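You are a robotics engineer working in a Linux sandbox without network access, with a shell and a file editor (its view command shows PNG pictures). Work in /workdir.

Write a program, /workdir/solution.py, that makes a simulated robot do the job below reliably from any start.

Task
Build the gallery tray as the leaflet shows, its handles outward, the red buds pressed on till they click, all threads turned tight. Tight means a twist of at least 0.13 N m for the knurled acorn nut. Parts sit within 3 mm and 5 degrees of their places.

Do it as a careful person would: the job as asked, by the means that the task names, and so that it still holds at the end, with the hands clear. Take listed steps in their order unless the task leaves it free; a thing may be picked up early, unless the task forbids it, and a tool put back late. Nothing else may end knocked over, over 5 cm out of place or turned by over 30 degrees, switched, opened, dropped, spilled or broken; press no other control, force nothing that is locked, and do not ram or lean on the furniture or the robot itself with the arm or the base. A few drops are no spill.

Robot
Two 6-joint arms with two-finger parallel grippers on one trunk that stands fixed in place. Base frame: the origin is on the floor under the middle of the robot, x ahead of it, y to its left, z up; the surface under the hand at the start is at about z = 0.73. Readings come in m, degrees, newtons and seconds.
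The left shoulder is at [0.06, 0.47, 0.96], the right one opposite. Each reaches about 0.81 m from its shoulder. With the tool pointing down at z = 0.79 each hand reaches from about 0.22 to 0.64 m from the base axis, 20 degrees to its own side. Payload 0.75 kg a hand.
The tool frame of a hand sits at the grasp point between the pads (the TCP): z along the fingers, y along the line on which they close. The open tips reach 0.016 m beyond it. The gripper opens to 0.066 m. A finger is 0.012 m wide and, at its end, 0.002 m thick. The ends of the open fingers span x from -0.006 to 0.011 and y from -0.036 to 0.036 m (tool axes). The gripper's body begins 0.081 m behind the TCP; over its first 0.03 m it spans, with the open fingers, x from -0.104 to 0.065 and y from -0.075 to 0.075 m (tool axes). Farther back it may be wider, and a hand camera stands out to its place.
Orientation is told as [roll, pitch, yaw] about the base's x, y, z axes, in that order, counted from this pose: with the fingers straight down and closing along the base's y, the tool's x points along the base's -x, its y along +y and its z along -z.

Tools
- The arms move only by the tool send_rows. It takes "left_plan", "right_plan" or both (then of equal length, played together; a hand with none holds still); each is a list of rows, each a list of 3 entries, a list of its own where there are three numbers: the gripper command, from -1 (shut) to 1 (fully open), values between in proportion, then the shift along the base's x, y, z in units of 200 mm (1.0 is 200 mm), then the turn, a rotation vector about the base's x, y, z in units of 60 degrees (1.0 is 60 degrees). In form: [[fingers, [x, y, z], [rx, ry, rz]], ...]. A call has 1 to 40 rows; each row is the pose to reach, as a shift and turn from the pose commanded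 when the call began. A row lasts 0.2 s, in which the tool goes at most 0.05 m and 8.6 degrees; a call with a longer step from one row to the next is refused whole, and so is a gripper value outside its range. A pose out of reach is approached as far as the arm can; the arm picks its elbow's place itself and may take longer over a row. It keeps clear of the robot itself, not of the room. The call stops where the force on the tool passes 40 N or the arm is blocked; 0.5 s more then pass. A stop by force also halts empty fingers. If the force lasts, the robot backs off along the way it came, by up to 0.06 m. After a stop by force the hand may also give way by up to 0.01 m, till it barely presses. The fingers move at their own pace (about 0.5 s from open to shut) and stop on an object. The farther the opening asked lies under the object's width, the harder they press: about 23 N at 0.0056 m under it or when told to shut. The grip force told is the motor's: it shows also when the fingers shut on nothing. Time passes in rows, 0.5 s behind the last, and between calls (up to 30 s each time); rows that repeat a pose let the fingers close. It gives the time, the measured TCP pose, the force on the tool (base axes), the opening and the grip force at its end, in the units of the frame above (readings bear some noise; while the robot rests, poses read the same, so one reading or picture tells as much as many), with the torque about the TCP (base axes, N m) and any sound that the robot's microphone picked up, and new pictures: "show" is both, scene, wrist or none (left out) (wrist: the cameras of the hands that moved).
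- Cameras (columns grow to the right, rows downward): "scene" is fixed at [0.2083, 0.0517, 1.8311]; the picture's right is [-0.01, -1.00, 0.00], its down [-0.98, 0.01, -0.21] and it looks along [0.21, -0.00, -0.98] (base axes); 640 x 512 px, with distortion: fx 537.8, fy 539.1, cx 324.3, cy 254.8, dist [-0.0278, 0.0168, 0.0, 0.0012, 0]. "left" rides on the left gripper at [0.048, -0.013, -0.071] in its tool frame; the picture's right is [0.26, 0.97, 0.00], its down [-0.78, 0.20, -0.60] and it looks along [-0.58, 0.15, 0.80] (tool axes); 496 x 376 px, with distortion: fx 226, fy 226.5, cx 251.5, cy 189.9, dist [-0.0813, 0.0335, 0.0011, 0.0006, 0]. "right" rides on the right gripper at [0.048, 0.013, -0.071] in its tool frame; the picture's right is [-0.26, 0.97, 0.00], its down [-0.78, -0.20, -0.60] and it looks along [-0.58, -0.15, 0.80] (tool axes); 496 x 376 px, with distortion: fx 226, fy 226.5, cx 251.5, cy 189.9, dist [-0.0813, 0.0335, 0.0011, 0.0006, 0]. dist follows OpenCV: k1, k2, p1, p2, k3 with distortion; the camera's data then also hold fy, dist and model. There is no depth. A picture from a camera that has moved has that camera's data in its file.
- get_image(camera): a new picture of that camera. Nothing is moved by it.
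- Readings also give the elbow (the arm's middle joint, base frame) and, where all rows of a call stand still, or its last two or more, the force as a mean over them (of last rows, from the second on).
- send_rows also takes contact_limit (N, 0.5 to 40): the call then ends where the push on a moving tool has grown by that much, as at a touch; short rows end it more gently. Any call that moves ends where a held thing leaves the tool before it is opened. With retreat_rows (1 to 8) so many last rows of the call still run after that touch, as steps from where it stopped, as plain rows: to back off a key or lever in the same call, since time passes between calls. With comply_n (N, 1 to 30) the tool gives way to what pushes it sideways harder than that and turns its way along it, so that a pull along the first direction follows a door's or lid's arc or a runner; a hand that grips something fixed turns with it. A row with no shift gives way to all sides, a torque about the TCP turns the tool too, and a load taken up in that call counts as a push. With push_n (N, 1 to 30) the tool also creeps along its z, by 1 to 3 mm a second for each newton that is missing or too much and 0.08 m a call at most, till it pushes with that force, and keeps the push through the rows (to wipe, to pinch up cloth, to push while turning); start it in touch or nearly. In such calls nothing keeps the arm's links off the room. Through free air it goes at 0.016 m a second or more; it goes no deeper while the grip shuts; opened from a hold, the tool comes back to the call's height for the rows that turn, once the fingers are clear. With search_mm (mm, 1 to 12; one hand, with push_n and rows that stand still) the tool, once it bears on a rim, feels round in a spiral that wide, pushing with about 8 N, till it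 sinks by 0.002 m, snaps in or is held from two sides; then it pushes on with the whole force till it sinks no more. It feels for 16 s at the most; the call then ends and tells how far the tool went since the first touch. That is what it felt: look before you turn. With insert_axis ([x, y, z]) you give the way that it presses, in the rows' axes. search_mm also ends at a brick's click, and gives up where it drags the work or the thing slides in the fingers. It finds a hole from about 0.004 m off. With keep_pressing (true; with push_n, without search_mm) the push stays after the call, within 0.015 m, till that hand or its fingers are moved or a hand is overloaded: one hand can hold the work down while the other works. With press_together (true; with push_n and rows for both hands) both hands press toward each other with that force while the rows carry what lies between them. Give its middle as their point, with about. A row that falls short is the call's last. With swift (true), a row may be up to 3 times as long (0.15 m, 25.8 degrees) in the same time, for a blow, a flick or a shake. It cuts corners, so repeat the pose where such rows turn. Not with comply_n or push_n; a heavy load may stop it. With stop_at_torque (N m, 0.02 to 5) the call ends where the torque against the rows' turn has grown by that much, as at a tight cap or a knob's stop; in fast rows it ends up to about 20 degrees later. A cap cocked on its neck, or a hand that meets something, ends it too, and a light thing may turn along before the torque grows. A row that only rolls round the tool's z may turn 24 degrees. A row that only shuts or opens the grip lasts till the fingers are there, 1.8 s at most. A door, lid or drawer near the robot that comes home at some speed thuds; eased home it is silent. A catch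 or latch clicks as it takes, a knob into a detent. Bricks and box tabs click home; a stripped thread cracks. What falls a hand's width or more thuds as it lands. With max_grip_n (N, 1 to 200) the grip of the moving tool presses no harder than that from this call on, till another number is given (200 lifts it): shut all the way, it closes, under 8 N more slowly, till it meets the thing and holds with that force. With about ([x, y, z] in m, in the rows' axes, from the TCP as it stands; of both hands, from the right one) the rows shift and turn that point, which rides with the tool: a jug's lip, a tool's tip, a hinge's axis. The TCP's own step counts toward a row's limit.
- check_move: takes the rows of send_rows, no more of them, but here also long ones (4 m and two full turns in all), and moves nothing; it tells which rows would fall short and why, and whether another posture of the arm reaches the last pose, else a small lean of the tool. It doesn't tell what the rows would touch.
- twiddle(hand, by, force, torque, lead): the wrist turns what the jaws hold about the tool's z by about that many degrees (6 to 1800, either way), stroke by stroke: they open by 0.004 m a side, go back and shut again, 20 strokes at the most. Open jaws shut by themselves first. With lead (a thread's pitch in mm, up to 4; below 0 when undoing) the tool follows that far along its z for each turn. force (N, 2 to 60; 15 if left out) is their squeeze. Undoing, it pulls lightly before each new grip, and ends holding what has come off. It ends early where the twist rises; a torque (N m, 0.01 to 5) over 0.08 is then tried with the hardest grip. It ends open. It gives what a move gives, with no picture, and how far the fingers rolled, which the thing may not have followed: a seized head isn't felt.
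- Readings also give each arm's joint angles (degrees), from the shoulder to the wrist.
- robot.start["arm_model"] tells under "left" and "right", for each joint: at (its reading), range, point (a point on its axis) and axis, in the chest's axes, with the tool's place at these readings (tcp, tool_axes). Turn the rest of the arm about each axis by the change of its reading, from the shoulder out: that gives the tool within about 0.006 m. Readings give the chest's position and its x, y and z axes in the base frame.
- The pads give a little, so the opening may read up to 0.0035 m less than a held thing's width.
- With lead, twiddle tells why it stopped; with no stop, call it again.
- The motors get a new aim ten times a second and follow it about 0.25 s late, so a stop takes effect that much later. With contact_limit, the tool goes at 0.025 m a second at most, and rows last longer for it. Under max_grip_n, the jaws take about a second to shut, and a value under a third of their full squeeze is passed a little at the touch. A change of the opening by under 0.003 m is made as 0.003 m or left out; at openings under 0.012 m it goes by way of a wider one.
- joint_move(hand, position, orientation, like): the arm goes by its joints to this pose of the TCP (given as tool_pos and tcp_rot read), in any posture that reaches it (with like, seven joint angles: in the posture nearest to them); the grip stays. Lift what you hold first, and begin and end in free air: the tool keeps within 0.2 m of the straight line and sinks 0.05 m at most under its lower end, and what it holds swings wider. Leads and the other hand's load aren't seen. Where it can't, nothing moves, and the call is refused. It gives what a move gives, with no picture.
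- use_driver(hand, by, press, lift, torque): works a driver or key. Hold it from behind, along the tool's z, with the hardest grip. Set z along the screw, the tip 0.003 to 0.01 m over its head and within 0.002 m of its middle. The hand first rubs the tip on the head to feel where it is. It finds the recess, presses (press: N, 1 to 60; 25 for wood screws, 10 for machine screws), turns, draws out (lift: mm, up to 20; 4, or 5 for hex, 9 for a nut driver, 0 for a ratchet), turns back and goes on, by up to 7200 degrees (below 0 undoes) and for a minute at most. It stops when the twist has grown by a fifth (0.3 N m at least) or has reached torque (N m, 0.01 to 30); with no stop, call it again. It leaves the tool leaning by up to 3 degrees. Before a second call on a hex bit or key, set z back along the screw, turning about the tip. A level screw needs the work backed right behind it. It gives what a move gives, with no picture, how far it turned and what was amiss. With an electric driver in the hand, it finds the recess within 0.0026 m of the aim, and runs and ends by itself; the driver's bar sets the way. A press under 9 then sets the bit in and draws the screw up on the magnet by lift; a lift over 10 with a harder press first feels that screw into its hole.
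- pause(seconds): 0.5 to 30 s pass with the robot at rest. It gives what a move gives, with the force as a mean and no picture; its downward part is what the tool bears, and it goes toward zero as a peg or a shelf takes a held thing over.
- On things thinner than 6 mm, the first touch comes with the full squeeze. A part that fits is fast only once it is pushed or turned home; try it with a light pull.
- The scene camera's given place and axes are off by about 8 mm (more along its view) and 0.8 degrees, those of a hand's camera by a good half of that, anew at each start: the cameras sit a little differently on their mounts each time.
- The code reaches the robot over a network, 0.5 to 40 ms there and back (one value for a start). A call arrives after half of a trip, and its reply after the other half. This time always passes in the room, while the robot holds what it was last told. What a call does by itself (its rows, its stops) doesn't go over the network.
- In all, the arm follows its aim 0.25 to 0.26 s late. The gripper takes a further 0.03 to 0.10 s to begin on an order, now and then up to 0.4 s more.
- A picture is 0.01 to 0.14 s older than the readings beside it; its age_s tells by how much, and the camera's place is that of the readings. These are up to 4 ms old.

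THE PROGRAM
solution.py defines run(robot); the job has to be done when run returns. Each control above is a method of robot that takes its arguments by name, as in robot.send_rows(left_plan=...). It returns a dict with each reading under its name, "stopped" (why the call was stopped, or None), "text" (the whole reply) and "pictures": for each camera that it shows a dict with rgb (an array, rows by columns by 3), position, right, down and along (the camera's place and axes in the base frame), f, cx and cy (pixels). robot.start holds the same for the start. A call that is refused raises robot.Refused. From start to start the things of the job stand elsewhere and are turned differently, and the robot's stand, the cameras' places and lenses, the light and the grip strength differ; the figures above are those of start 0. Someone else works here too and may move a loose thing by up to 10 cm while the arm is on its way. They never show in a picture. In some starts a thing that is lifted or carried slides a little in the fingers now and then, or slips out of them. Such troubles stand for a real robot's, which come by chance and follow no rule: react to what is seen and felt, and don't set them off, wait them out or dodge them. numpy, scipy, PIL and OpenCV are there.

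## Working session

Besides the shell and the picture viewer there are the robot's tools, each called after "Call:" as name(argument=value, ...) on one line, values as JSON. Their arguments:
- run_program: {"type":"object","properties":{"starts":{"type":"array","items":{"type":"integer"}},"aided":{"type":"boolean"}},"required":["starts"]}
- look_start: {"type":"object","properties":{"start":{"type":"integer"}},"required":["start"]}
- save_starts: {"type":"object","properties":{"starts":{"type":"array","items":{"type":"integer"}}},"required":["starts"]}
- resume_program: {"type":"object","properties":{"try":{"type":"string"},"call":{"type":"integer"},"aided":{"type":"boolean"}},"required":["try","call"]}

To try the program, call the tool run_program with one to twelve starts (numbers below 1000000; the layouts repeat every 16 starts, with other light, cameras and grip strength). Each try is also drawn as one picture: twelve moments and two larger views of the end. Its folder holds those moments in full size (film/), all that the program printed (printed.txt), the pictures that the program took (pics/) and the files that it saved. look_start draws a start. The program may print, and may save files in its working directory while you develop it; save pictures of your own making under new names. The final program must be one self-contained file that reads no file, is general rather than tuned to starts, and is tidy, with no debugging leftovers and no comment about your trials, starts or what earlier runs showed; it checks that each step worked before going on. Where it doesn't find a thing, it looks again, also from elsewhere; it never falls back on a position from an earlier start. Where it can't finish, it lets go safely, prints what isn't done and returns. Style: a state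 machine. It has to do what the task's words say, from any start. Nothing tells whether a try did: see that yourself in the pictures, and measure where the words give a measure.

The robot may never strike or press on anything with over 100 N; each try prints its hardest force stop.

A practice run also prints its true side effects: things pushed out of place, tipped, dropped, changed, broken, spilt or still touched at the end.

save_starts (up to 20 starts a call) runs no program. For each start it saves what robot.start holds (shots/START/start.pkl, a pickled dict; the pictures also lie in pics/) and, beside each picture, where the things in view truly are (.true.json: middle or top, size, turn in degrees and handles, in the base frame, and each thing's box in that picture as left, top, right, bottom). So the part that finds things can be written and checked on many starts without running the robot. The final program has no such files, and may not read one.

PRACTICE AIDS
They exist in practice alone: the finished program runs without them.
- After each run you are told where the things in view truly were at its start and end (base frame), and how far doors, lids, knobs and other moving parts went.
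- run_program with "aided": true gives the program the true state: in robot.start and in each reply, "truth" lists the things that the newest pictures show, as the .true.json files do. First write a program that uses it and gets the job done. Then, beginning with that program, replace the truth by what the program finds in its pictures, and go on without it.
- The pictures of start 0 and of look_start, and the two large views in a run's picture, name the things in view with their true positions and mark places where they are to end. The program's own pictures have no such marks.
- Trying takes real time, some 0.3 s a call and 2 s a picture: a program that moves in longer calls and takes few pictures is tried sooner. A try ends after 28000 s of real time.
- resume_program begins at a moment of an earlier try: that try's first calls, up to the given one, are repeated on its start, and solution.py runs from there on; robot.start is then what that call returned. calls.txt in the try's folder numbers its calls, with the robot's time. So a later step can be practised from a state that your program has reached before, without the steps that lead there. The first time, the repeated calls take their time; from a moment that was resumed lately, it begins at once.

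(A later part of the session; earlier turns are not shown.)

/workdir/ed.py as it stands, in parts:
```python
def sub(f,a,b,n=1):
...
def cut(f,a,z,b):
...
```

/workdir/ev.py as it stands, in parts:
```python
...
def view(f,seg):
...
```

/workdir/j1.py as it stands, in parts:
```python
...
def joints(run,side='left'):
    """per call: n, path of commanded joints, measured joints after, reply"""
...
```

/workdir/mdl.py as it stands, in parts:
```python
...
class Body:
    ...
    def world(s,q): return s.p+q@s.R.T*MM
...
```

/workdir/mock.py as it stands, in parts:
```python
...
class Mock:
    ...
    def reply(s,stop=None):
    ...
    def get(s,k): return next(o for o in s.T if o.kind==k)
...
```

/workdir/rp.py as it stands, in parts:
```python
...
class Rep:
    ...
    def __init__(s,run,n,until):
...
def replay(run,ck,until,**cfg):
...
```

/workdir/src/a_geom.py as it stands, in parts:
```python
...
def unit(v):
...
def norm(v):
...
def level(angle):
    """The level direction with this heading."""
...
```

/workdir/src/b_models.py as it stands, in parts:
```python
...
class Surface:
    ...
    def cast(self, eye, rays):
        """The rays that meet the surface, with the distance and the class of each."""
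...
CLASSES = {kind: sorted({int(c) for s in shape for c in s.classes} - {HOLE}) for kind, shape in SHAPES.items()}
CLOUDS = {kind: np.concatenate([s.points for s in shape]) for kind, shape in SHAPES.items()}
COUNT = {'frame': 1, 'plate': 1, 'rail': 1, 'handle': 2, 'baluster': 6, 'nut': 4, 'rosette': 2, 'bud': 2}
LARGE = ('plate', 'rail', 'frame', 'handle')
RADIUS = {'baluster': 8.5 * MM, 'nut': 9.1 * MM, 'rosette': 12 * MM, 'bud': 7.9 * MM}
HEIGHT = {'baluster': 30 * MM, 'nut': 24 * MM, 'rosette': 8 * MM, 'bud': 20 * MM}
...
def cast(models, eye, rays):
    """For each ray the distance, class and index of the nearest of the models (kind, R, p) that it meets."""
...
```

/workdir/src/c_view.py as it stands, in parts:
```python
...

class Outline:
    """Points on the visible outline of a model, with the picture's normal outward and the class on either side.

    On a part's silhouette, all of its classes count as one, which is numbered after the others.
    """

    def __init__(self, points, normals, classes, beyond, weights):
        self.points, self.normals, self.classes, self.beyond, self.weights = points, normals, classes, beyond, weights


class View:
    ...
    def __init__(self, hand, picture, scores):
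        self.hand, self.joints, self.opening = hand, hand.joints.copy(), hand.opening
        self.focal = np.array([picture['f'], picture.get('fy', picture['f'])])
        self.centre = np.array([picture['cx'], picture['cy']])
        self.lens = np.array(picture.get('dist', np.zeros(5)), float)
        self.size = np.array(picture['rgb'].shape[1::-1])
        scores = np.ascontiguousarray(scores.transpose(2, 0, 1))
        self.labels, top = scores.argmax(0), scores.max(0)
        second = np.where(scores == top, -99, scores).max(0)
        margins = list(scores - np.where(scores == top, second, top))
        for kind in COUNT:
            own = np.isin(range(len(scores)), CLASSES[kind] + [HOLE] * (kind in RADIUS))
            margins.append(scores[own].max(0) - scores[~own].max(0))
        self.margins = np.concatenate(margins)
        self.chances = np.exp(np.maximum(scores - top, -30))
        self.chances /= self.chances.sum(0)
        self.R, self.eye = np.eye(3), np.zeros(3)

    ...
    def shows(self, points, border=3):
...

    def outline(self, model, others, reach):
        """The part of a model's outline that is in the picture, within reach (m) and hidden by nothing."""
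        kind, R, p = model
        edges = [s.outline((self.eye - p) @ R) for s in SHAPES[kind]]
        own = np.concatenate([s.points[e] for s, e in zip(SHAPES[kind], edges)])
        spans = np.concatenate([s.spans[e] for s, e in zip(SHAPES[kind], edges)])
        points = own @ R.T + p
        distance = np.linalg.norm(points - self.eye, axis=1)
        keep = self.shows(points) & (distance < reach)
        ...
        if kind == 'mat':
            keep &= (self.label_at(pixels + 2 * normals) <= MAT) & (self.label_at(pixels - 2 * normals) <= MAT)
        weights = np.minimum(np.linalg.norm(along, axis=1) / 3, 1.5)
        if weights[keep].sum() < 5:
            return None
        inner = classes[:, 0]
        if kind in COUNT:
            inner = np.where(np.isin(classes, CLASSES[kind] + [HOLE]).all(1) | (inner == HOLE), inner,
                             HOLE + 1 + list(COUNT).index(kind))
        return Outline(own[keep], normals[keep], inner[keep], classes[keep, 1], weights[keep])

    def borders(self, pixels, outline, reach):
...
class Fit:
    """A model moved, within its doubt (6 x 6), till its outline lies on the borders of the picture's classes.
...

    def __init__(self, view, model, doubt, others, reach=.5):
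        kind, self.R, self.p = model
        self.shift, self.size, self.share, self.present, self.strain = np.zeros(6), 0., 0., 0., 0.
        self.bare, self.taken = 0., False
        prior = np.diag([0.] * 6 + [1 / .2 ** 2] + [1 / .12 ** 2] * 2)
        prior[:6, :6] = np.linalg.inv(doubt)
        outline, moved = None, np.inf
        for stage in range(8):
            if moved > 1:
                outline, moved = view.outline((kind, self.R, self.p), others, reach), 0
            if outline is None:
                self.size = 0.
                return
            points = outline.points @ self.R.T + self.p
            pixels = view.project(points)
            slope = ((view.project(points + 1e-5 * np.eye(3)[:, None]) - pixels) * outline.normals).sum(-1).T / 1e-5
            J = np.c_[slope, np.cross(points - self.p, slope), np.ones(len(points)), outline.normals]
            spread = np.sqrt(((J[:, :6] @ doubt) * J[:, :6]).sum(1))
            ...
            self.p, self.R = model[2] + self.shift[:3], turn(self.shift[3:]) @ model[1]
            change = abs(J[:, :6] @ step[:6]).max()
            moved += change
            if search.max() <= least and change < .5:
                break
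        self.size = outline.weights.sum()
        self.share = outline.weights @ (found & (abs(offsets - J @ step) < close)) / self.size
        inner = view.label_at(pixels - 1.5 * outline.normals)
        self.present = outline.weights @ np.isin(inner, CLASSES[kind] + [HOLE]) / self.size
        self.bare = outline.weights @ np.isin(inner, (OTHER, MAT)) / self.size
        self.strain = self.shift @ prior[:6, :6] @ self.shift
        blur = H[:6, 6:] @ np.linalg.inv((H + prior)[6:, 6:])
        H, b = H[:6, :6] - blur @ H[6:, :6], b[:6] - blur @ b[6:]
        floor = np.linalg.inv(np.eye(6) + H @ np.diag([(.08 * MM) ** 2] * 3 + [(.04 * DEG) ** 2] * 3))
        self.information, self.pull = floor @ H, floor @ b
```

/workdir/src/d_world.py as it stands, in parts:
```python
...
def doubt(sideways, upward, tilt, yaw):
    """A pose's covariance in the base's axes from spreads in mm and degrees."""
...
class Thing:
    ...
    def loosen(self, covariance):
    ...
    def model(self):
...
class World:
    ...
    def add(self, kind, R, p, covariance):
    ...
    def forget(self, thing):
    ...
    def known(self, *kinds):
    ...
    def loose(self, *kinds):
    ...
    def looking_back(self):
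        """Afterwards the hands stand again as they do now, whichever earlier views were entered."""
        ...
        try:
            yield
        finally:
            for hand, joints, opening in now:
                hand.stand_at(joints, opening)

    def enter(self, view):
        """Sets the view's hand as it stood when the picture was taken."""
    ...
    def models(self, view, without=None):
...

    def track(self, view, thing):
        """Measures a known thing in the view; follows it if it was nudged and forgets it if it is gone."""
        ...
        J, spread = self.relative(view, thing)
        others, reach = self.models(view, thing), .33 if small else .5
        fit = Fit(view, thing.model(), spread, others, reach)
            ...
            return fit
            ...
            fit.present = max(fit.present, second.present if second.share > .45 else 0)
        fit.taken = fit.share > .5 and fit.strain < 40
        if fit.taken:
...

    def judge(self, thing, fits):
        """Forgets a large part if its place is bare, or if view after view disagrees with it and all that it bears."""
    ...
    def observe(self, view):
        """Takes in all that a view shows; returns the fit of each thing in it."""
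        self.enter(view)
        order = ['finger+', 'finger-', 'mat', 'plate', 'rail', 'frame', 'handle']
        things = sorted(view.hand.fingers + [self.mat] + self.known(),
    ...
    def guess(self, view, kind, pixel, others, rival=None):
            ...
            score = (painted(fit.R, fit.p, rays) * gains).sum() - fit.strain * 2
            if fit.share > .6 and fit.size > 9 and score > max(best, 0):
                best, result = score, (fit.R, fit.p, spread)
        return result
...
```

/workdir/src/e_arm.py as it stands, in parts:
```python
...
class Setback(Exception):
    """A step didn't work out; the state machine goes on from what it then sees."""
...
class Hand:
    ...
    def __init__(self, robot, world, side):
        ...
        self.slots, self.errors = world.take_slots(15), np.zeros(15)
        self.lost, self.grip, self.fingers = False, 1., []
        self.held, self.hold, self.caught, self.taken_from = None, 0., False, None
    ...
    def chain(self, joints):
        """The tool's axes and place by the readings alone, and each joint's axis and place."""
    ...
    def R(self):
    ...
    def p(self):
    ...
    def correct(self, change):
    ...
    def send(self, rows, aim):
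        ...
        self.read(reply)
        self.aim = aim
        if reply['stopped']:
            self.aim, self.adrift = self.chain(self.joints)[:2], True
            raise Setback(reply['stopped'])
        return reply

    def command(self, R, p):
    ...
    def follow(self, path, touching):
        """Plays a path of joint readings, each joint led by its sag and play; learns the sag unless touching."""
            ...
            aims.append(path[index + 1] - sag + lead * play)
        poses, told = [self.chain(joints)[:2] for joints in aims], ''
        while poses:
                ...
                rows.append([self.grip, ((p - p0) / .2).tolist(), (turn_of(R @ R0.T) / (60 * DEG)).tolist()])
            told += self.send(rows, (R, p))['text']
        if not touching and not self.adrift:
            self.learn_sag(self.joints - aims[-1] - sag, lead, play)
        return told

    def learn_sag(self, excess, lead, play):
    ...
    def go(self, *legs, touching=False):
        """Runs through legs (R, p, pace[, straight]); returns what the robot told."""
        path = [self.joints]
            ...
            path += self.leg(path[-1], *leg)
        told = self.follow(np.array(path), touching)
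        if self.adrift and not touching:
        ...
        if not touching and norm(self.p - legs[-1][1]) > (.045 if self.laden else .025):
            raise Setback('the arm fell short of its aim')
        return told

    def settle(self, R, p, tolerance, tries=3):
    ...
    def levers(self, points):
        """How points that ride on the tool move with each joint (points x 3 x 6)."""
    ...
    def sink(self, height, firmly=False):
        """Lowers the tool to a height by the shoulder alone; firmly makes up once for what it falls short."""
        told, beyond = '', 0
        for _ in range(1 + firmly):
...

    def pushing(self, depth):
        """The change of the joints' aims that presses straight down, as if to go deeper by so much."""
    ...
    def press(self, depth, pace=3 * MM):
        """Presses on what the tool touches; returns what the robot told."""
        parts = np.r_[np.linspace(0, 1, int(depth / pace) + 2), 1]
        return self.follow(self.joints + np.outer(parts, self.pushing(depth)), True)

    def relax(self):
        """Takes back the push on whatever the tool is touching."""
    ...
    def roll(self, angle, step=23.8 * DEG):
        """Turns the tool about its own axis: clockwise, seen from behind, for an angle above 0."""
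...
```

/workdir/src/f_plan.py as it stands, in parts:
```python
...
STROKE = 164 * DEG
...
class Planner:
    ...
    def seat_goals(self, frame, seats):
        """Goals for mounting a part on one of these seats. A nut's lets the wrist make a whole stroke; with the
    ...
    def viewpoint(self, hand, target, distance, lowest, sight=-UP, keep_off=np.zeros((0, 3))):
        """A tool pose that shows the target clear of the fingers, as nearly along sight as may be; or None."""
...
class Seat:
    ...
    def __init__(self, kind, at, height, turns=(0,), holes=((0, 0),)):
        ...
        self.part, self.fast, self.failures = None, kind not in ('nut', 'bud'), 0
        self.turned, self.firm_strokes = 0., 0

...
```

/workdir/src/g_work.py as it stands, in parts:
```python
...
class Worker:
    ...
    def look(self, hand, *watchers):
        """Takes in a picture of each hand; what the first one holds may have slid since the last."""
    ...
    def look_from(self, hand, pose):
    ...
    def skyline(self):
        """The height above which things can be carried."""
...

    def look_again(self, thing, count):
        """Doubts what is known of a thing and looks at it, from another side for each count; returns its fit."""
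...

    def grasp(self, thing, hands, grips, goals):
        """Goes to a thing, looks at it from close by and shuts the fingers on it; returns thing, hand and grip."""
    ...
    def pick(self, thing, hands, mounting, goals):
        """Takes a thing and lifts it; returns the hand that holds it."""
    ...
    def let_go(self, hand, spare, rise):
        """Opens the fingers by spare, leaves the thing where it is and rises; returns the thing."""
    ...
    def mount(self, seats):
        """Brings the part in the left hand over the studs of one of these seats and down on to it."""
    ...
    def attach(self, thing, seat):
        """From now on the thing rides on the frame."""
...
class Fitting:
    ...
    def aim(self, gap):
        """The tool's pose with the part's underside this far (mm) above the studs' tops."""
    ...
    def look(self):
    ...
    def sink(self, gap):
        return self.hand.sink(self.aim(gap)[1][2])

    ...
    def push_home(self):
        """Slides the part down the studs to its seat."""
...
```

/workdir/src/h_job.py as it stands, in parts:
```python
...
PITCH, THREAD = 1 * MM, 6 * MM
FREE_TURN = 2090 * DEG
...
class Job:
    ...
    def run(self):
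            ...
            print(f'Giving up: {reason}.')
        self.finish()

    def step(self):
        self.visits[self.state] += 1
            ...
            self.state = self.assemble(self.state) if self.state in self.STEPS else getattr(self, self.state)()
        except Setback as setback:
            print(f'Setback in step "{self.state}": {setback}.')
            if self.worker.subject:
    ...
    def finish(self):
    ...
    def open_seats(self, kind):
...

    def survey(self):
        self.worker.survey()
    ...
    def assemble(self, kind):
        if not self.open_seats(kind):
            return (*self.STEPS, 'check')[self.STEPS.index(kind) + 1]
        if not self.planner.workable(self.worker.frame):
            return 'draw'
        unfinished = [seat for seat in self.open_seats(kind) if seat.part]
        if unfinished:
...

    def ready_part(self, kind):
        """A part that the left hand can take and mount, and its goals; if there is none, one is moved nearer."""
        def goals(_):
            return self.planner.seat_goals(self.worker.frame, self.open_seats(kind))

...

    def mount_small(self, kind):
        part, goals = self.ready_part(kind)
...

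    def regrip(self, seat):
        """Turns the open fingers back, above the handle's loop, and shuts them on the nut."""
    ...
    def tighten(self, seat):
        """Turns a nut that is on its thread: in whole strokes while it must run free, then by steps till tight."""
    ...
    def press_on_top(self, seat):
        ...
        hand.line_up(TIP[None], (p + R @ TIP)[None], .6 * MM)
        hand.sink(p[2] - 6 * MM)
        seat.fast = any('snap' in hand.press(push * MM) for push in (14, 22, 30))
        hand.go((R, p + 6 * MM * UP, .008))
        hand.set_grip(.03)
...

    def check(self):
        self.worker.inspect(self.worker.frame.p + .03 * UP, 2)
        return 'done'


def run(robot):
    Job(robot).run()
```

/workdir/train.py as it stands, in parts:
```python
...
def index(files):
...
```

```bash
cd /workdir; cp -r src src.bak3; cat > /tmp/e.py <<'E'
from ed import *
# --- wide group for parts whose identity is sure
sub(B,"COUNT = {","BRIGHT = list(range(HANDLE_TOP, BUD_SIDE)) + [HOLE]\nCOUNT = {")
sub(V,"""    On a part's silhouette, all of its classes count as one, which is numbered after the others.
""","""    On a part's silhouette, all of its classes count as one group; the groups are numbered after the classes.
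""")
sub(V,"""class Outline:""","""# The bright metal parts look much alike, so they make one group more, for where it's certain which is meant.
GROUPS = [CLASSES[kind] + [HOLE] * (kind in RADIUS) for kind in COUNT] + [BRIGHT]


class Outline:""")
sub(V,"""        for kind in COUNT:
            own = np.isin(range(len(scores)), CLASSES[kind] + [HOLE] * (kind in RADIUS))
""","""        for group in GROUPS:
            own = np.isin(range(len(scores)), group)
""")
sub(V,"def outline(self, model, others, reach):","def outline(self, model, others, reach, certain):")
sub(V,"""                             HOLE + 1 + list(COUNT).index(kind))
""","""                             HOLE + 1 + list(COUNT).index(kind))
            inner[certain & np.isin(classes[:, 0], BRIGHT[:-1]) & ~np.isin(classes[:, 1], BRIGHT)] = HOLE + len(GROUPS)
""")
sub(V,"def __init__(self, view, model, doubt, others, reach=.5):","def __init__(self, view, model, doubt, others, reach=.5, certain=False):")
sub(V,"view.outline((kind, self.R, self.p), others, reach), 0","view.outline((kind, self.R, self.p), others, reach, certain), 0")
sub(V,"""        self.present = outline.weights @ np.isin(inner, CLASSES[kind] + [HOLE]) / self.size
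""","""        alike = np.isin(inner, BRIGHT) & (outline.classes == HOLE + len(GROUPS))
        self.present = outline.weights @ (alike | np.isin(inner, CLASSES[kind] + [HOLE])) / self.size
""")
cut(W,"        others, reach = self.models(view, thing), .33 if small else .5","        fit.taken = fit.share","""        setting = self.models(view, thing), .33 if small else .5, bool(thing.parent)
        fit = Fit(view, thing.model(), spread, *setting)
        if not fit.size:
            return fit
        if (fit.share < .6 or fit.strain > 22) and not fixed and not self.of_tray(thing):
            nudge = doubt(4, 3, 12, 20) if small else doubt(4, 4, 5, 3) if thing.parent else doubt(6, .5, .4, 3)
            second = Fit(view, thing.model(), spread + nudge, *setting)
            better = second.share > max(.6, fit.share + (.12 if fit.strain < 22 else -.05))
            if better and second.size > (8 if small else 20):
                thing.loosen(nudge)
                fit = second
            fit.present = max(fit.present, second.present if second.share > .45 else 0)
""")
sub(W,"""    def track(self, view, thing):""","""    def of_tray(self, thing):
        return isinstance(thing.parent, Thing) or thing.kind == 'frame' and not thing.parent

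    def track(self, view, thing):""")
sub(W,"""    def judge(self, thing, fits):""","""    def track_tray(self, view, frame):
        \"\"\"Measures frame, plate and rail; takes them to have been nudged if, together, they then fit much better.\"\"\"
        members = [t for kind in LARGE[:3] for t in self.known(kind) if frame in (t, t.parent)]
        covariance, corrected = self.covariance.copy(), self.corrected.copy()

        def attempt(nudge):
            self.correct(corrected - self.corrected)
            self.covariance = covariance.copy()
            frame.loosen(nudge)
            fits = {t: self.track(view, t) for t in members}
            size = sum(fit.size for fit in fits.values())
            return sum(fit.size * fit.share * (fit.strain < 40) for fit in fits.values()) / (size + 1e-9), size, fits

        nudges = doubt(0, 0, 0, 0), doubt(1.3, .2, .1, .5), doubt(6, .5, .4, 3)
        share, size, fits = attempt(nudges[0])
        if share > .58 or size < 40:
            return fits
        shares = [max(share, .4)] + [attempt(nudge)[0] - margin for nudge, margin in zip(nudges[1:], (.07, .17))]
        return attempt(nudges[np.argmax(shares)])[2]

    def judge(self, thing, fits):""")
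cut(W,"        order = ['finger+'","        self.enter(view)\n        if not any(hand.held","""        fits = {thing: self.track(view, thing) for thing in view.hand.fingers + [self.mat]}
        for frame in self.loose('frame'):
            fits.update(self.track_tray(view, frame))
        for thing in sorted(self.known(), key=lambda t: (t.parent is view.hand, (*LARGE, t.kind).index(t.kind))):
            if thing not in fits and (thing.kind not in RADIUS or view.shows(thing.middle, -10)):
                fits[thing] = self.track(view, thing)
""")
sub(W,"""            if fit.share > .6 and fit.size > 9 and score > max(best, 0):
""","""            way = fit.p + fit.R[:, 2] * HEIGHT[kind] / 2 - view.eye
            covered = cast([m for m in others if m[0] in LARGE], view.eye, unit(way)[None])[0][0] < norm(way) - .01
            if fit.share > .6 and fit.size > 9 and score > max(best, 0) and not covered:
""")
# --- clicks are counted
sub(A,"self.lost, self.grip, self.fingers = False, 1., []","self.lost, self.grip, self.fingers, self.clicks = False, 1., [], 0")
sub(A,"""        self.aim = aim
""","""        self.aim, self.clicks = aim, self.clicks + ('snap' in reply['text'])
""")
sub(A,"""            raise Setback(reply['stopped'])
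        return reply
""","""            raise Setback(reply['stopped'])
""")
sub(A,"        poses, told = [self.chain(joints)[:2] for joints in aims], ''","        poses = [self.chain(joints)[:2] for joints in aims]")
sub(A,"told += self.send(rows, (R, p))['text']","self.send(rows, (R, p))")
sub(A,"""lead, play)
        return told
""","""lead, play)
""")
sub(A,'''"""Runs through legs (R, p, pace[, straight]); returns what the robot told."""''','''"""Runs through legs (R, p, pace[, straight])."""''')
sub(A,"told = self.follow(np.array(path), touching)","self.follow(np.array(path), touching)")
sub(A,"""its aim')
        return told
""","""its aim')
""")
cut(A,"        told, beyond = '', 0","    def pushing(","""        for attempt in range(1 + firmly):
            drop = self.p[2] - height
            if drop > .7 * MM:
                parts = np.r_[np.linspace(0, 1, int(drop / (3 * MM)) + 2), 1]
                angle = drop * (1 + attempt) / -self.levers(self.p[None])[0, 2, 1]
                self.follow(self.joints + np.outer(parts * angle, np.eye(6)[1]), True)

""")
sub(A,'''"""Presses on what the tool touches; returns what the robot told."""''','''"""Presses on what the tool touches."""''')
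sub(A,"        return self.follow(self.joints + np.outer(parts, self.pushing(depth)), True)","        self.follow(self.joints + np.outer(parts, self.pushing(depth)), True)")
sub(G,"        return self.hand.sink(self.aim(gap)[1][2])","        self.hand.sink(self.aim(gap)[1][2])")
# --- job
sub(J,"""        self.finish()

    def step""","""        finally:
            self.finish()

    def step""")
sub(J,"        except Setback as setback:\n            print(f'Setback in step","        except (Setback, ValueError) as setback:\n            print(f'Setback in step")
sub(J,"            except Setback as setback:\n                print(f'Setback while","            except (Setback, ValueError) as setback:\n                print(f'Setback while")
sub(J,"""    def survey(self):""","""    def vacant_seats(self, kind):
        return [seat for seat in self.seats if seat.kind == kind and not seat.part]

    def survey(self):""")
cut(J,"        unfinished = [seat for seat in self.open_seats","    def ready_part(","""        seat = min(self.open_seats(kind), key=lambda s: s.failures - 1.5 * bool(s.part))
        if seat.part:
            (self.tighten if kind == 'nut' else self.press_on_top)(seat)
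        else:
            (self.mount_small if kind in RADIUS else self.mount_large)(kind)
        return kind

""")
sub(J,"self.planner.seat_goals(self.worker.frame, self.open_seats(kind))","self.planner.seat_goals(self.worker.frame, self.vacant_seats(kind))")
cut(J,"    def mount_small(","    def regrip(","""    def look_on_seats(self, kind):
        \"\"\"Whether a small part that is missing turns out to be on one of its seats.\"\"\"
        for seat in self.vacant_seats(kind):
            self.worker.attach(self.world.add(kind, *self.worker.frame.pose(), doubt(0, 0, 0, 0)), seat)
            seat.part.loosen(doubt(0, 3 * (not seat.fast), 0, 0))
            try:
                fit = self.worker.look_at(seat.part, self.visits[kind])
            except Setback:
                fit = None
            if fit and fit.size > 12 and fit.share > .6:
                seat.turned = FREE_TURN
                return True
            self.vacate(seat)
        return False

    def vacate(self, seat):
        self.world.forget(seat.part)
        seat.part, seat.fast = None, seat.kind not in ('nut', 'bud')

    def mount_small(self, kind):
        if not self.world.loose(kind) and self.look_on_seats(kind):
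            return
        part, goals = self.ready_part(kind)
        if not part:
            return
        hand, worker = self.hand, self.worker
        worker.pick(part, [hand], True, goals)
        hand.clicks = 0
        fitting = worker.mount(self.vacant_seats(kind))
        seat, part = fitting.seat, hand.held
        if kind == 'nut':
            seat.turned, seat.firm_strokes = hand.joints[5] + STROKE, 0
            hand.roll(seat.turned)
        elif kind == 'bud':
            seat.fast = self.press_till_click((14, 20))
        else:
            fitting.push_home()
        hand.relax()
        hand.held, hand.caught = None, False
        worker.attach(part, seat)
        if kind == 'nut':
            part.own_p = part.own_p + (THREAD - PITCH) * UP
            self.tighten(seat)
        else:
            self.leave(seat)

    def press_till_click(self, depths):
        for depth in depths:
            if not self.hand.clicks:
                self.hand.press(depth * MM)
        return self.hand.clicks > 0

    def confirm(self, seat, fit):
        \"\"\"Opens a seat again if its part is missed in this fit and then from two more sides.\"\"\"
        for count in range(3):
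            if count:
                fit = self.worker.look_at(seat.part, count)
            if not fit or fit.size < 12 or fit.present > .2:
                return
        self.vacate(seat)
        raise Setback(f'the {seat.kind} is not on its stud')

    def leave(self, seat):
        \"\"\"Lets go of a small part on its seat and checks from above that it is there.\"\"\"
        self.worker.let_go(self.hand, 7 * MM, max(seat.top - seat.p[2], HEIGHT[seat.kind]) + .015)
        self.confirm(seat, self.worker.look(self.hand).get(seat.part))

""")
sub(J,"""        hand.sink(p[2] - 6 * MM)
        seat.fast = any('snap' in hand.press(push * MM) for push in (14, 22, 30))
""","""        hand.clicks, seat.failures = 0, seat.failures + 1
        hand.sink(p[2] - 6 * MM)
        seat.fast = self.press_till_click((14, 22, 30))
""")
cut(J,"    def check(self):","def run(robot)","""    def check(self):
        \"\"\"Looks at the parts that hold the tray together once more.\"\"\"
        for seat in self.seats:
            if seat.kind in ('nut', 'bud') and seat.part:
                self.confirm(seat, self.worker.look_at(seat.part, 0))
        return 'done' if all(seat.done for seat in self.seats) else 'nut'


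""")
cut(G,"    def look_again(","    def grasp(","""    def look_at(self, thing, count):
        \"\"\"Looks at a thing, from another side for each count; returns its fit.\"\"\"
        for hand in sorted(self.world.hands, key=lambda h: norm(h.shoulder - thing.p) + .2 * (h in self.parked)):
            pose = self.planner.viewpoint(hand, thing.middle, .18, self.skyline(), unit(level(2 * count) / 3 - UP))
            if pose:
                return self.look_from(hand, pose).get(thing)
        return None

    def look_again(self, thing, count):
        (thing.parent or thing).loosen(doubt(2, 2, 8, 8) if thing.kind in RADIUS else doubt(3, 3, 2, 1.5))
        return self.look_at(thing, count)

""")
E
python /tmp/e.py; python build.py; grep -n "def reply" -A6 mock.py | cut -c1-200; tail -n 2 v/w7.log; cat > /tmp/a.py <<'E'
from rp import *
replay('037_start37',704,714,patch='job.hand.clicks=job.worker.right.clicks=0')
E
python /tmp/a.py; tail -n 8 mk/rp/trace.txt | cut -c1-200
```

```text
440449 v/w6.pkl
26:    def reply(s,stop=None):
27-        r=dict(t=s.t,stopped=stop,text=s.heard);s.heard=''
28-        for h,a in s.A.items():
29-            R,p=a.chain(a.q)[:2];r.update({h+'_tool_pos':p.round(4),h+'_tcp_rot':Rotation.from_matrix(R@DOWN).as_euler('xyz',degrees=True).round(1),h+'_force':[0,0,0],h+'_wrist_torque':-R[:,2]*a.tw
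30-        return r
31-    def picture(s,h):
32-        a=s.A[h];R,p=a.chain(a.q)[:2];Rc,pc=R@MOUNT[h][0],p+R@MOUNT[h][1];pic=dict(position=pc,right=Rc[:,0],down=Rc[:,1],along=Rc[:,2],f=226.,fy=226.5,cx=251.5,cy=189.9,dist=np.array([-.0813,.0335
208 0.05 [0.4285 0.8399] 216 [112  70  29   6]
424 0.1 [0.4639 0.8263] 200 [100  55  25  21]
  (call 715)
HALT until
state rosette calls 716 sim 1015s real 1s cpu 1s setbacks 1
 710 1010.7 mount [[seat-rosette[ 0 72],seat-rosette[  0 -72]]]
 710 1010.7   engage []
 711 1013.8     go l 3 [434.1 376.5 860.7] miss [-0.1  1.   0.1] [0.  0.1 0. ]  op22.6 Fz2 q [  13   17  107    1   58 -106]
 712 1013.8     look l 712 plat:0.69/168 rail:0.69/186 fram:0.44/14X rose*:0.91/101 | frame[-0.3 -0.1  0.1]t0/0 rosette[-1.5  0.2 -0.5]t1/0
 713 1015.4     go l 1 [434.2 376.5 844.8] miss [-0.8  1.1 -0.4] [ 0.7 -0.1 -1.1]  op22.6 Fz2 q [  14   19  108   -1   56 -105]
 714 1015.4     look l 714 plat:0.77/154 rail:0.67/114 hand:0.46/49X rose*:0.87/101 | rosette[-0.6  0.4  0. ]t1/2
 714 1015.4     slip_on [0]
 715 1015.4 free_hands []
```

```bash
cd /workdir; cat > /tmp/e.py <<'E'
from ed import *
cut(J,"        seat, part = fitting.seat, hand.held","    def press_till_click(","""        seat, part = fitting.seat, hand.held
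        try:
            if kind == 'nut':
                seat.turned, seat.firm_strokes = hand.joints[5] + STROKE, 0
                hand.roll(seat.turned)
            elif kind == 'bud':
                seat.fast = self.press_till_click((14, 20))
            else:
                fitting.push_home()
            hand.relax()
        finally:
            hand.held, hand.caught, seat.unchecked = None, False, True
            worker.attach(part, seat)
        if kind == 'nut':
            part.own_p = part.own_p + (THREAD - PITCH) * UP
            self.tighten(seat)
        else:
            self.leave(seat)

""")
sub(J,"""            if not fit or fit.size < 12 or fit.present > .2:
                return
""","""            if not fit or fit.size < 12 or fit.present > .2:
                seat.unchecked = False
                return
""")
sub(J,"""        if not self.open_seats(kind):
            return (*self""","""        for seat in self.seats:
            if seat.unchecked and seat.part:
                self.confirm(seat, self.worker.look_at(seat.part, 0))
        if not self.open_seats(kind):
            return (*self""")
sub(P,"self.turned, self.firm_strokes = 0., 0","self.unchecked, self.turned, self.firm_strokes = False, 0., 0")
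E
python /tmp/e.py; python build.py; sleep 420; tail -n 2 v/w7.log
```

```text
440750 v/w6.pkl
2208 0.55 [0.4184 0.8457] 202 [88 48 40 27]
2425 0.6 [0.4214 0.8438] 200 [100  54  29  18]
```

```bash
cd /workdir; tail -3 v/w7.log; cat cfg.json; ls runs | tail -5; wc -l src/*.py; ps aux | grep -c train.py
```

```text
3622 0.9 [0.3777 0.8568] 202 [101  51  32  19]
3814 0.95 [0.3825 0.8584] 204 [113  47  22  23]
done 3984
{"setbacks":6,"seconds":600,"steps":0,"resume":"/workdir/runs/035_start37/ck/0588.pkl","patch":"job.worker.left.adrift=job.worker.right.adrift=True\nfor s in job.open_seats('nut')[1:]: s.part=s.fast=True"}
035_start40
035_start41
035_start42
036_start37
037_start37
    68 src/a_geom.py
   161 src/b_models.py
   227 src/c_view.py
   442 src/d_world.py
   356 src/e_arm.py
   460 src/f_plan.py
   502 src/g_work.py
   335 src/h_job.py
  2551 total
1
```

```bash
cd /workdir; echo v/w7.pkl > v/current; python build.py; echo '{"setbacks":14,"seconds":2300,"steps":0}' > cfg.json; cat mall.sh; time ./mall.sh 17 23
```

```text
440570 v/w7.pkl
#!/bin/bash
# mock on layouts given (default all), two at a time
L=${@:-$(seq 16 31)}; echo $L | tr ' ' '\n' | CFG='{"steps":0}' xargs -P2 -I{} sh -c 'python mock.py {} > mk/o{}.txt 2>&1'
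for i in $L; do cat mk/o$i.txt | grep -v "^\[\]\|The tray is built\|(call" | cut -c1-200 | head -${N:-12}; done
# 17
  MOCK 251 hand in floor -0.005663122430668466
  MOCK 762 hand in floor -0.0020300567237101497
state done calls 863 sim 1234s real 69s cpu 68s setbacks 0
# 23
  MOCK 314 hand in floor -0.007689957159657479
  MOCK 806 hand in floor -0.00242701087735564
  MOCK 903 left hits bud -2.3
  MOCK 904 left hits bud -1.4
state done calls 918 sim 1315s real 72s cpu 71s setbacks 0
real	1m13.242s
user	2m19.791s
sys	0m0.884s
```

```bash
cd /workdir; cat src/h_job.py
```

```text
# ---------------------------------------------------------------- the job

NUT_OPENING = 26 * MM
# The point of the tool that is set on the nut's axis, at the height of its seat.
NUT_HOLD = np.array([1, 0, 23.2]) * MM
PITCH, THREAD = 1 * MM, 6 * MM
FREE_TURN = 2090 * DEG
# Twists (N m) as the wrist reads them, which is with about 0.075 of its own friction.
FIRM, TIGHT, AMPLY_TIGHT = .18, .225, .27


class Job:
    """The state machine. Each state does one piece of work, checks it and names the next state."""

    STEPS = ('baluster', 'rail', 'handle', 'nut', 'rosette', 'bud')
    PATIENCE = {'survey': 3, 'make_room': 22, 'plate': 6, 'draw': 14, 'baluster': 34, 'rail': 10, 'handle': 14,
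                'nut': 34, 'rosette': 16, 'bud': 20, 'check': 4}

    def __init__(self, robot):
        self.worker, self.seats, self.state, self.visits = Worker(robot), tray_seats(), 'survey', Counter()
        self.world, self.planner, self.hand = self.worker.world, self.worker.planner, self.worker.left

    def run(self):
        try:
            while self.state != 'done':
                self.step()
        except Stuck as reason:
            print(f'Giving up: {reason}.')
        finally:
            self.finish()

    def step(self):
        self.visits[self.state] += 1
        self.worker.subject = None
        if self.visits[self.state] > self.PATIENCE[self.state]:
            raise Stuck(f'the step "{self.state}" does not work out')
        try:
            if self.state != 'survey' and not self.world.known('frame'):
                self.worker.find('frame')
                self.state = 'draw' if self.seats[0].done else self.state
            self.state = self.assemble(self.state) if self.state in self.STEPS else getattr(self, self.state)()
        except (Setback, ValueError) as setback:
            print(f'Setback in step "{self.state}": {setback}.')
            if self.worker.subject:
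                self.worker.subject.failures += 1
            self.recover()

    def recover(self):
        for _ in range(3):
            try:
                return self.worker.free_hands()
            except (Setback, ValueError) as setback:
                print(f'Setback while freeing the hands: {setback}.')

    def finish(self):
        if self.state != 'done':
            self.recover()
        for hand in self.world.hands:
            try:
                self.worker.park(hand)
            except Setback as setback:
                print(f'The {hand.side} hand could not be parked: {setback}.')
        missing = Counter(seat.kind for seat in self.seats if not seat.done)
        print('Not done: ' + ', '.join(f'{count} x {kind}' for kind, count in missing.items()) if missing else
              'The tray is built.')

    def open_seats(self, kind):
        return [seat for seat in self.seats if seat.kind == kind and not seat.done]

    def vacant_seats(self, kind):
        return [seat for seat in self.seats if seat.kind == kind and not seat.part]

    def survey(self):
        self.worker.survey()
        self.worker.search(lambda: all(len(self.world.known(kind)) >= count for kind, count in COUNT.items()),
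                           self.world.mat.p)
        for rail in self.world.known('rail'):
            self.planner.kept_free['battens'] = rail.cloud()
        return 'make_room'

    def cleared(self, purpose, outline):
        """Whether nothing lies within an outline that is to be kept free; else one thing is taken out of it."""
        self.planner.kept_free[purpose] = outline
        blockers = [thing for thing in self.planner.blockers(outline) if thing.failures < 3]
        if blockers:
            kind = blockers[0].kind
            self.worker.transfer([thing for thing in blockers if thing.kind == kind], self.planner.handy(kind))
            self.worker.subject.failures += self.worker.subject in self.planner.blockers(outline)
        return not blockers

    def make_room(self):
        """Sets the frame where it can take the plate, and clears the way on from there."""
        frame = self.worker.frame
        R, p = self.planner.staging_place(frame)
        place = (R, p) if self.planner.stud_span(R, p) < STUD_REACH else self.planner.building_place((R, p))
        self.planner.kept_free['rail'] = self.planner.relay_place(place)
        if not self.cleared('way', self.planner.way((R, p), place)):
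            return 'make_room'
        if self.planner.takes_plate(frame):
            return 'plate'
        haul = self.planner.haul(self.hand, frame.p)
        if haul.any() and not self.cleared('way', np.r_[frame.cloud(), frame.cloud() + 1.3 * haul]):
            return 'make_room'
        self.worker.transfer([frame], lambda axes, middles: 25 * np.linalg.norm(middles - p, axis=1)
                             + 4 * abs(axes[:, 0] @ R[:, 1]))
        self.worker.inspect(frame.p, 1)
        return 'make_room'

    def plate(self):
        if not self.planner.takes_plate(self.worker.frame):
            return 'make_room'
        self.mount_large('plate')
        return 'draw' if self.seats[0].done else 'plate'

    def draw(self):
        """Draws frame and plate to where the left hand reaches every stud from straight above."""
        frame = self.worker.frame
        if self.planner.workable(frame):
            self.planner.kept_free['way'] = self.planner.way(frame.pose())
            return self.STEPS[0]
        place = self.planner.building_place(frame.pose())
        if self.cleared('way', self.planner.way(frame.pose(), place)):
            self.worker.drag(self.seats[0].part, *place)
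        return 'draw'

    def assemble(self, kind):
        for seat in self.seats:
            if seat.unchecked and seat.part:
                self.confirm(seat, self.worker.look_at(seat.part, 0))
        if not self.open_seats(kind):
            return (*self.STEPS, 'check')[self.STEPS.index(kind) + 1]
        if not self.planner.workable(self.worker.frame):
            return 'draw'
        seat = min(self.open_seats(kind), key=lambda s: s.failures - 1.5 * bool(s.part))
        if seat.part:
            (self.tighten if kind == 'nut' else self.press_on_top)(seat)
        else:
            (self.mount_small if kind in RADIUS else self.mount_large)(kind)
        return kind

    def ready_part(self, kind):
        """A part that the left hand can take and mount, and its goals; if there is none, one is moved nearer."""
        def goals(_):
            return self.planner.seat_goals(self.worker.frame, self.vacant_seats(kind))

        parts = self.worker.find(kind)
        plans = [(self.planner.best_pick(t, [self.hand], self.planner.grips(t, True), goals(t)), t) for t in parts]
        cost, part = min(((plan[0] + t.failures if plan else np.inf, t) for plan, t in plans), key=lambda e: e[0])
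        if cost < 2.2 + .3 * self.visits[kind] / COUNT[kind] or kind == 'plate' and cost < np.inf:
            return part, goals
        if kind != 'rail' or self.cleared('rail', self.planner.relay_place(self.worker.frame.pose())):
            self.worker.transfer(parts, self.planner.handy(kind))
        return None, None

    def note_seated(self, kind):
        for thing in self.world.loose(kind):
            for seat in self.open_seats(kind):
                if self.worker.seated(thing, seat):
                    self.worker.attach(thing, seat)
                    self.planner.kept_free.pop(kind, None)
                    return True
        return False

    def mount_large(self, kind):
        worker = self.worker
        worker.find(kind)
        if self.note_seated(kind):
            return
        part, goals = self.ready_part(kind)
        if not part:
            return
        worker.pick(part, [self.hand], True, goals)
        fitting = worker.mount(self.open_seats(kind))
        fitting.push_home()
        self.hand.caught = False
        worker.let_go(self.hand, 6 * MM, .06)
        fitting.look()
        if not self.note_seated(kind):
            worker.inspect(part.p - .03 * UP, 2)
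            if not self.note_seated(kind):
                raise Setback(f'the {kind} is not down on its seat')

    def look_on_seats(self, kind):
        """Whether a small part that is missing turns out to be on one of its seats."""
        for seat in self.vacant_seats(kind):
            self.worker.attach(self.world.add(kind, *self.worker.frame.pose(), doubt(0, 0, 0, 0)), seat)
            seat.part.loosen(doubt(0, 3 * (not seat.fast), 0, 0))
            try:
                fit = self.worker.look_at(seat.part, self.visits[kind])
            except Setback:
                fit = None
            if fit and fit.size > 12 and fit.share > .6:
                seat.turned = FREE_TURN
                return True
            self.vacate(seat)
        return False

    def vacate(self, seat):
        self.world.forget(seat.part)
        seat.part, seat.fast = None, seat.kind not in ('nut', 'bud')

    def mount_small(self, kind):
        if not self.world.loose(kind) and self.look_on_seats(kind):
            return
        part, goals = self.ready_part(kind)
        if not part:
            return
        hand, worker = self.hand, self.worker
        worker.pick(part, [hand], True, goals)
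        hand.clicks = 0
        fitting = worker.mount(self.vacant_seats(kind))
        seat, part = fitting.seat, hand.held
        try:
            if kind == 'nut':
                seat.turned, seat.firm_strokes = hand.joints[5] + STROKE, 0
                hand.roll(seat.turned)
            elif kind == 'bud':
                seat.fast = self.press_till_click((14, 20))
            else:
                fitting.push_home()
            hand.relax()
        finally:
            hand.held, hand.caught, seat.unchecked = None, False, True
            worker.attach(part, seat)
        if kind == 'nut':
            part.own_p = part.own_p + (THREAD - PITCH) * UP
            self.tighten(seat)
        else:
            self.leave(seat)

    def press_till_click(self, depths):
        for depth in depths:
            if not self.hand.clicks:
                self.hand.press(depth * MM)
        return self.hand.clicks > 0

    def confirm(self, seat, fit):
        """Opens a seat again if its part is missed in this fit and then from two more sides."""
        for count in range(3):
            if count:
                fit = self.worker.look_at(seat.part, count)
            if not fit or fit.size < 12 or fit.present > .2:
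                seat.unchecked = False
                return
        self.vacate(seat)
        raise Setback(f'the {seat.kind} is not on its stud')

    def leave(self, seat):
        """Lets go of a small part on its seat and checks from above that it is there."""
        self.worker.let_go(self.hand, 7 * MM, max(seat.top - seat.p[2], HEIGHT[seat.kind]) + .015)
        self.confirm(seat, self.worker.look(self.hand).get(seat.part))

    def regrip(self, seat):
        """Turns the open fingers back, above the handle's loop, and shuts them on the nut."""
        hand, worker = self.hand, self.worker

        def pose():
            R, p = worker.frame.R @ DOWN, worker.frame.p + worker.frame.R @ seat.p
            R = R @ rot_z(hand.solve(R, p)[5] - STROKE)
            return R, p - R @ NUT_HOLD, p

        R, p, base = pose()
        hand.work_fingers(NUT_OPENING)
        if norm(hand.p - p) < .012:
            hand.go((hand.R, np.r_[p[:2], p[2] + 9 * MM], .006))
        else:
            worker.use(hand)
            worker.travel(hand, R @ rot_z(20 * DEG), p + .022 * UP)
        hand.roll(hand.joints[5] - STROKE)
        seat.part.loosen(doubt(0, .7, 0, 0))
        worker.frame.loosen(doubt(.6, 0, 0, .3))
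        worker.look(hand)
        R, p, base = pose()
        hand.settle(R, p + 8 * MM * UP, 3 * MM, 2)
        hand.line_up(NUT_HOLD[None], base[None], .6 * MM)
        hand.sink(p[2], firmly=True)
        if hand.p[2] > p[2] + 3 * MM:
            raise Setback('the fingers do not get down beside the nut')
        hand.work_fingers(None)

    def tighten(self, seat):
        """Turns a nut that is on its thread: in whole strokes while it must run free, then by steps till tight."""
        hand, nut = self.hand, seat.part
        for _ in range(12):
            self.regrip(seat)
            if hand.opening < 14 * MM:
                break
            start, turned = hand.joints[5], seat.turned
            seat.turned = max(turned, FREE_TURN)
            if turned < FREE_TURN - 15 * DEG:
                hand.roll(min(start + STROKE, FREE_TURN - turned))
            peak, firm_steps = hand.twist, 0
            while hand.joints[5] > 5 * DEG - STROKE and peak < AMPLY_TIGHT and firm_steps < 3:
                firm_steps += peak > FIRM
                hand.roll(min((12 if hand.twist < FIRM - .03 else 5) * DEG, hand.joints[5] + STROKE), 6 * DEG)
                peak = max(peak, hand.twist)
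            seat.turned = turned + start - hand.joints[5]
            nut.own_p = np.r_[nut.own_p[:2], seat.p[2] + max(THREAD - PITCH * seat.turned / (2 * np.pi), 0)]
            seat.firm_strokes += firm_steps == 3
            seat.fast = peak > AMPLY_TIGHT or firm_steps == 3 and peak > TIGHT or seat.firm_strokes > 2
            if seat.fast:
                break
        self.leave(seat)

    def press_on_top(self, seat):
        """Presses a bud that stands on its stud with the shut fingers till it clicks."""
        hand, frame = self.hand, self.worker.frame
        goals = self.planner.seat_goals(frame, [seat])
        own_p = TIP + UP * (HEIGHT['bud'] + 3 * MM)
        _, R, p, _ = self.planner.best_goal(hand, DOWN, own_p, 0, goals, hand.joints, Obstacles([]))
        if R is None:
            raise Setback('the bud is out of reach')
        self.worker.use(hand)
        hand.set_grip(None)
        self.worker.travel(hand, R, p + 5 * MM * UP)
        hand.line_up(TIP[None], (p + R @ TIP)[None], .6 * MM)
        hand.clicks, seat.failures = 0, seat.failures + 1
        hand.sink(p[2] - 6 * MM)
        seat.fast = self.press_till_click((14, 22, 30))
        hand.go((R, p + 6 * MM * UP, .008))
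        hand.set_grip(.03)
        self.leave(seat)

    def check(self):
        """Looks at the parts that hold the tray together once more."""
        for seat in self.seats:
            if seat.kind in ('nut', 'bud') and seat.part:
                self.confirm(seat, self.worker.look_at(seat.part, 0))
        return 'done' if all(seat.done for seat in self.seats) else 'nut'


def run(robot):
    Job(robot).run()
```

```bash
cd /workdir; cat v/w7.log | tail -12; cat lab.sh; (NEW=34 REP=2 nohup nice python train.py v/w8.pkl 60 0.006 2 0.3 v/w7.pkl > v/w8.log 2>&1 &); sleep 2; cat solution.py
```

```text
1816 0.45 [0.4412 0.8375] 208 [107  46  35  21]
2007 0.5 [0.4588 0.8327] 200 [86 55 27 33]
2208 0.55 [0.4184 0.8457] 202 [88 48 40 27]
2425 0.6 [0.4214 0.8438] 200 [100  54  29  18]
2640 0.65 [0.4258 0.8432] 203 [112  46  30  16]
2840 0.7 [0.4114 0.8481] 205 [114  52  26  14]
3052 0.75 [0.4128 0.846 ] 204 [104  51  30  20]
3247 0.8 [0.3829 0.8574] 202 [108  52  25  18]
3436 0.85 [0.3987 0.8509] 203 [102  58  27  17]
3622 0.9 [0.3777 0.8568] 202 [101  51  32  19]
3814 0.95 [0.3825 0.8584] 204 [113  47  22  23]
done 3984
#!/bin/bash
# label all runs of batch $1
ls runs | grep "^$1_" | xargs -P2 -n1 python l5.py > v/l5.log 2>&1
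import sys; sys.path.insert(0,'/workdir')
from dev import run
```

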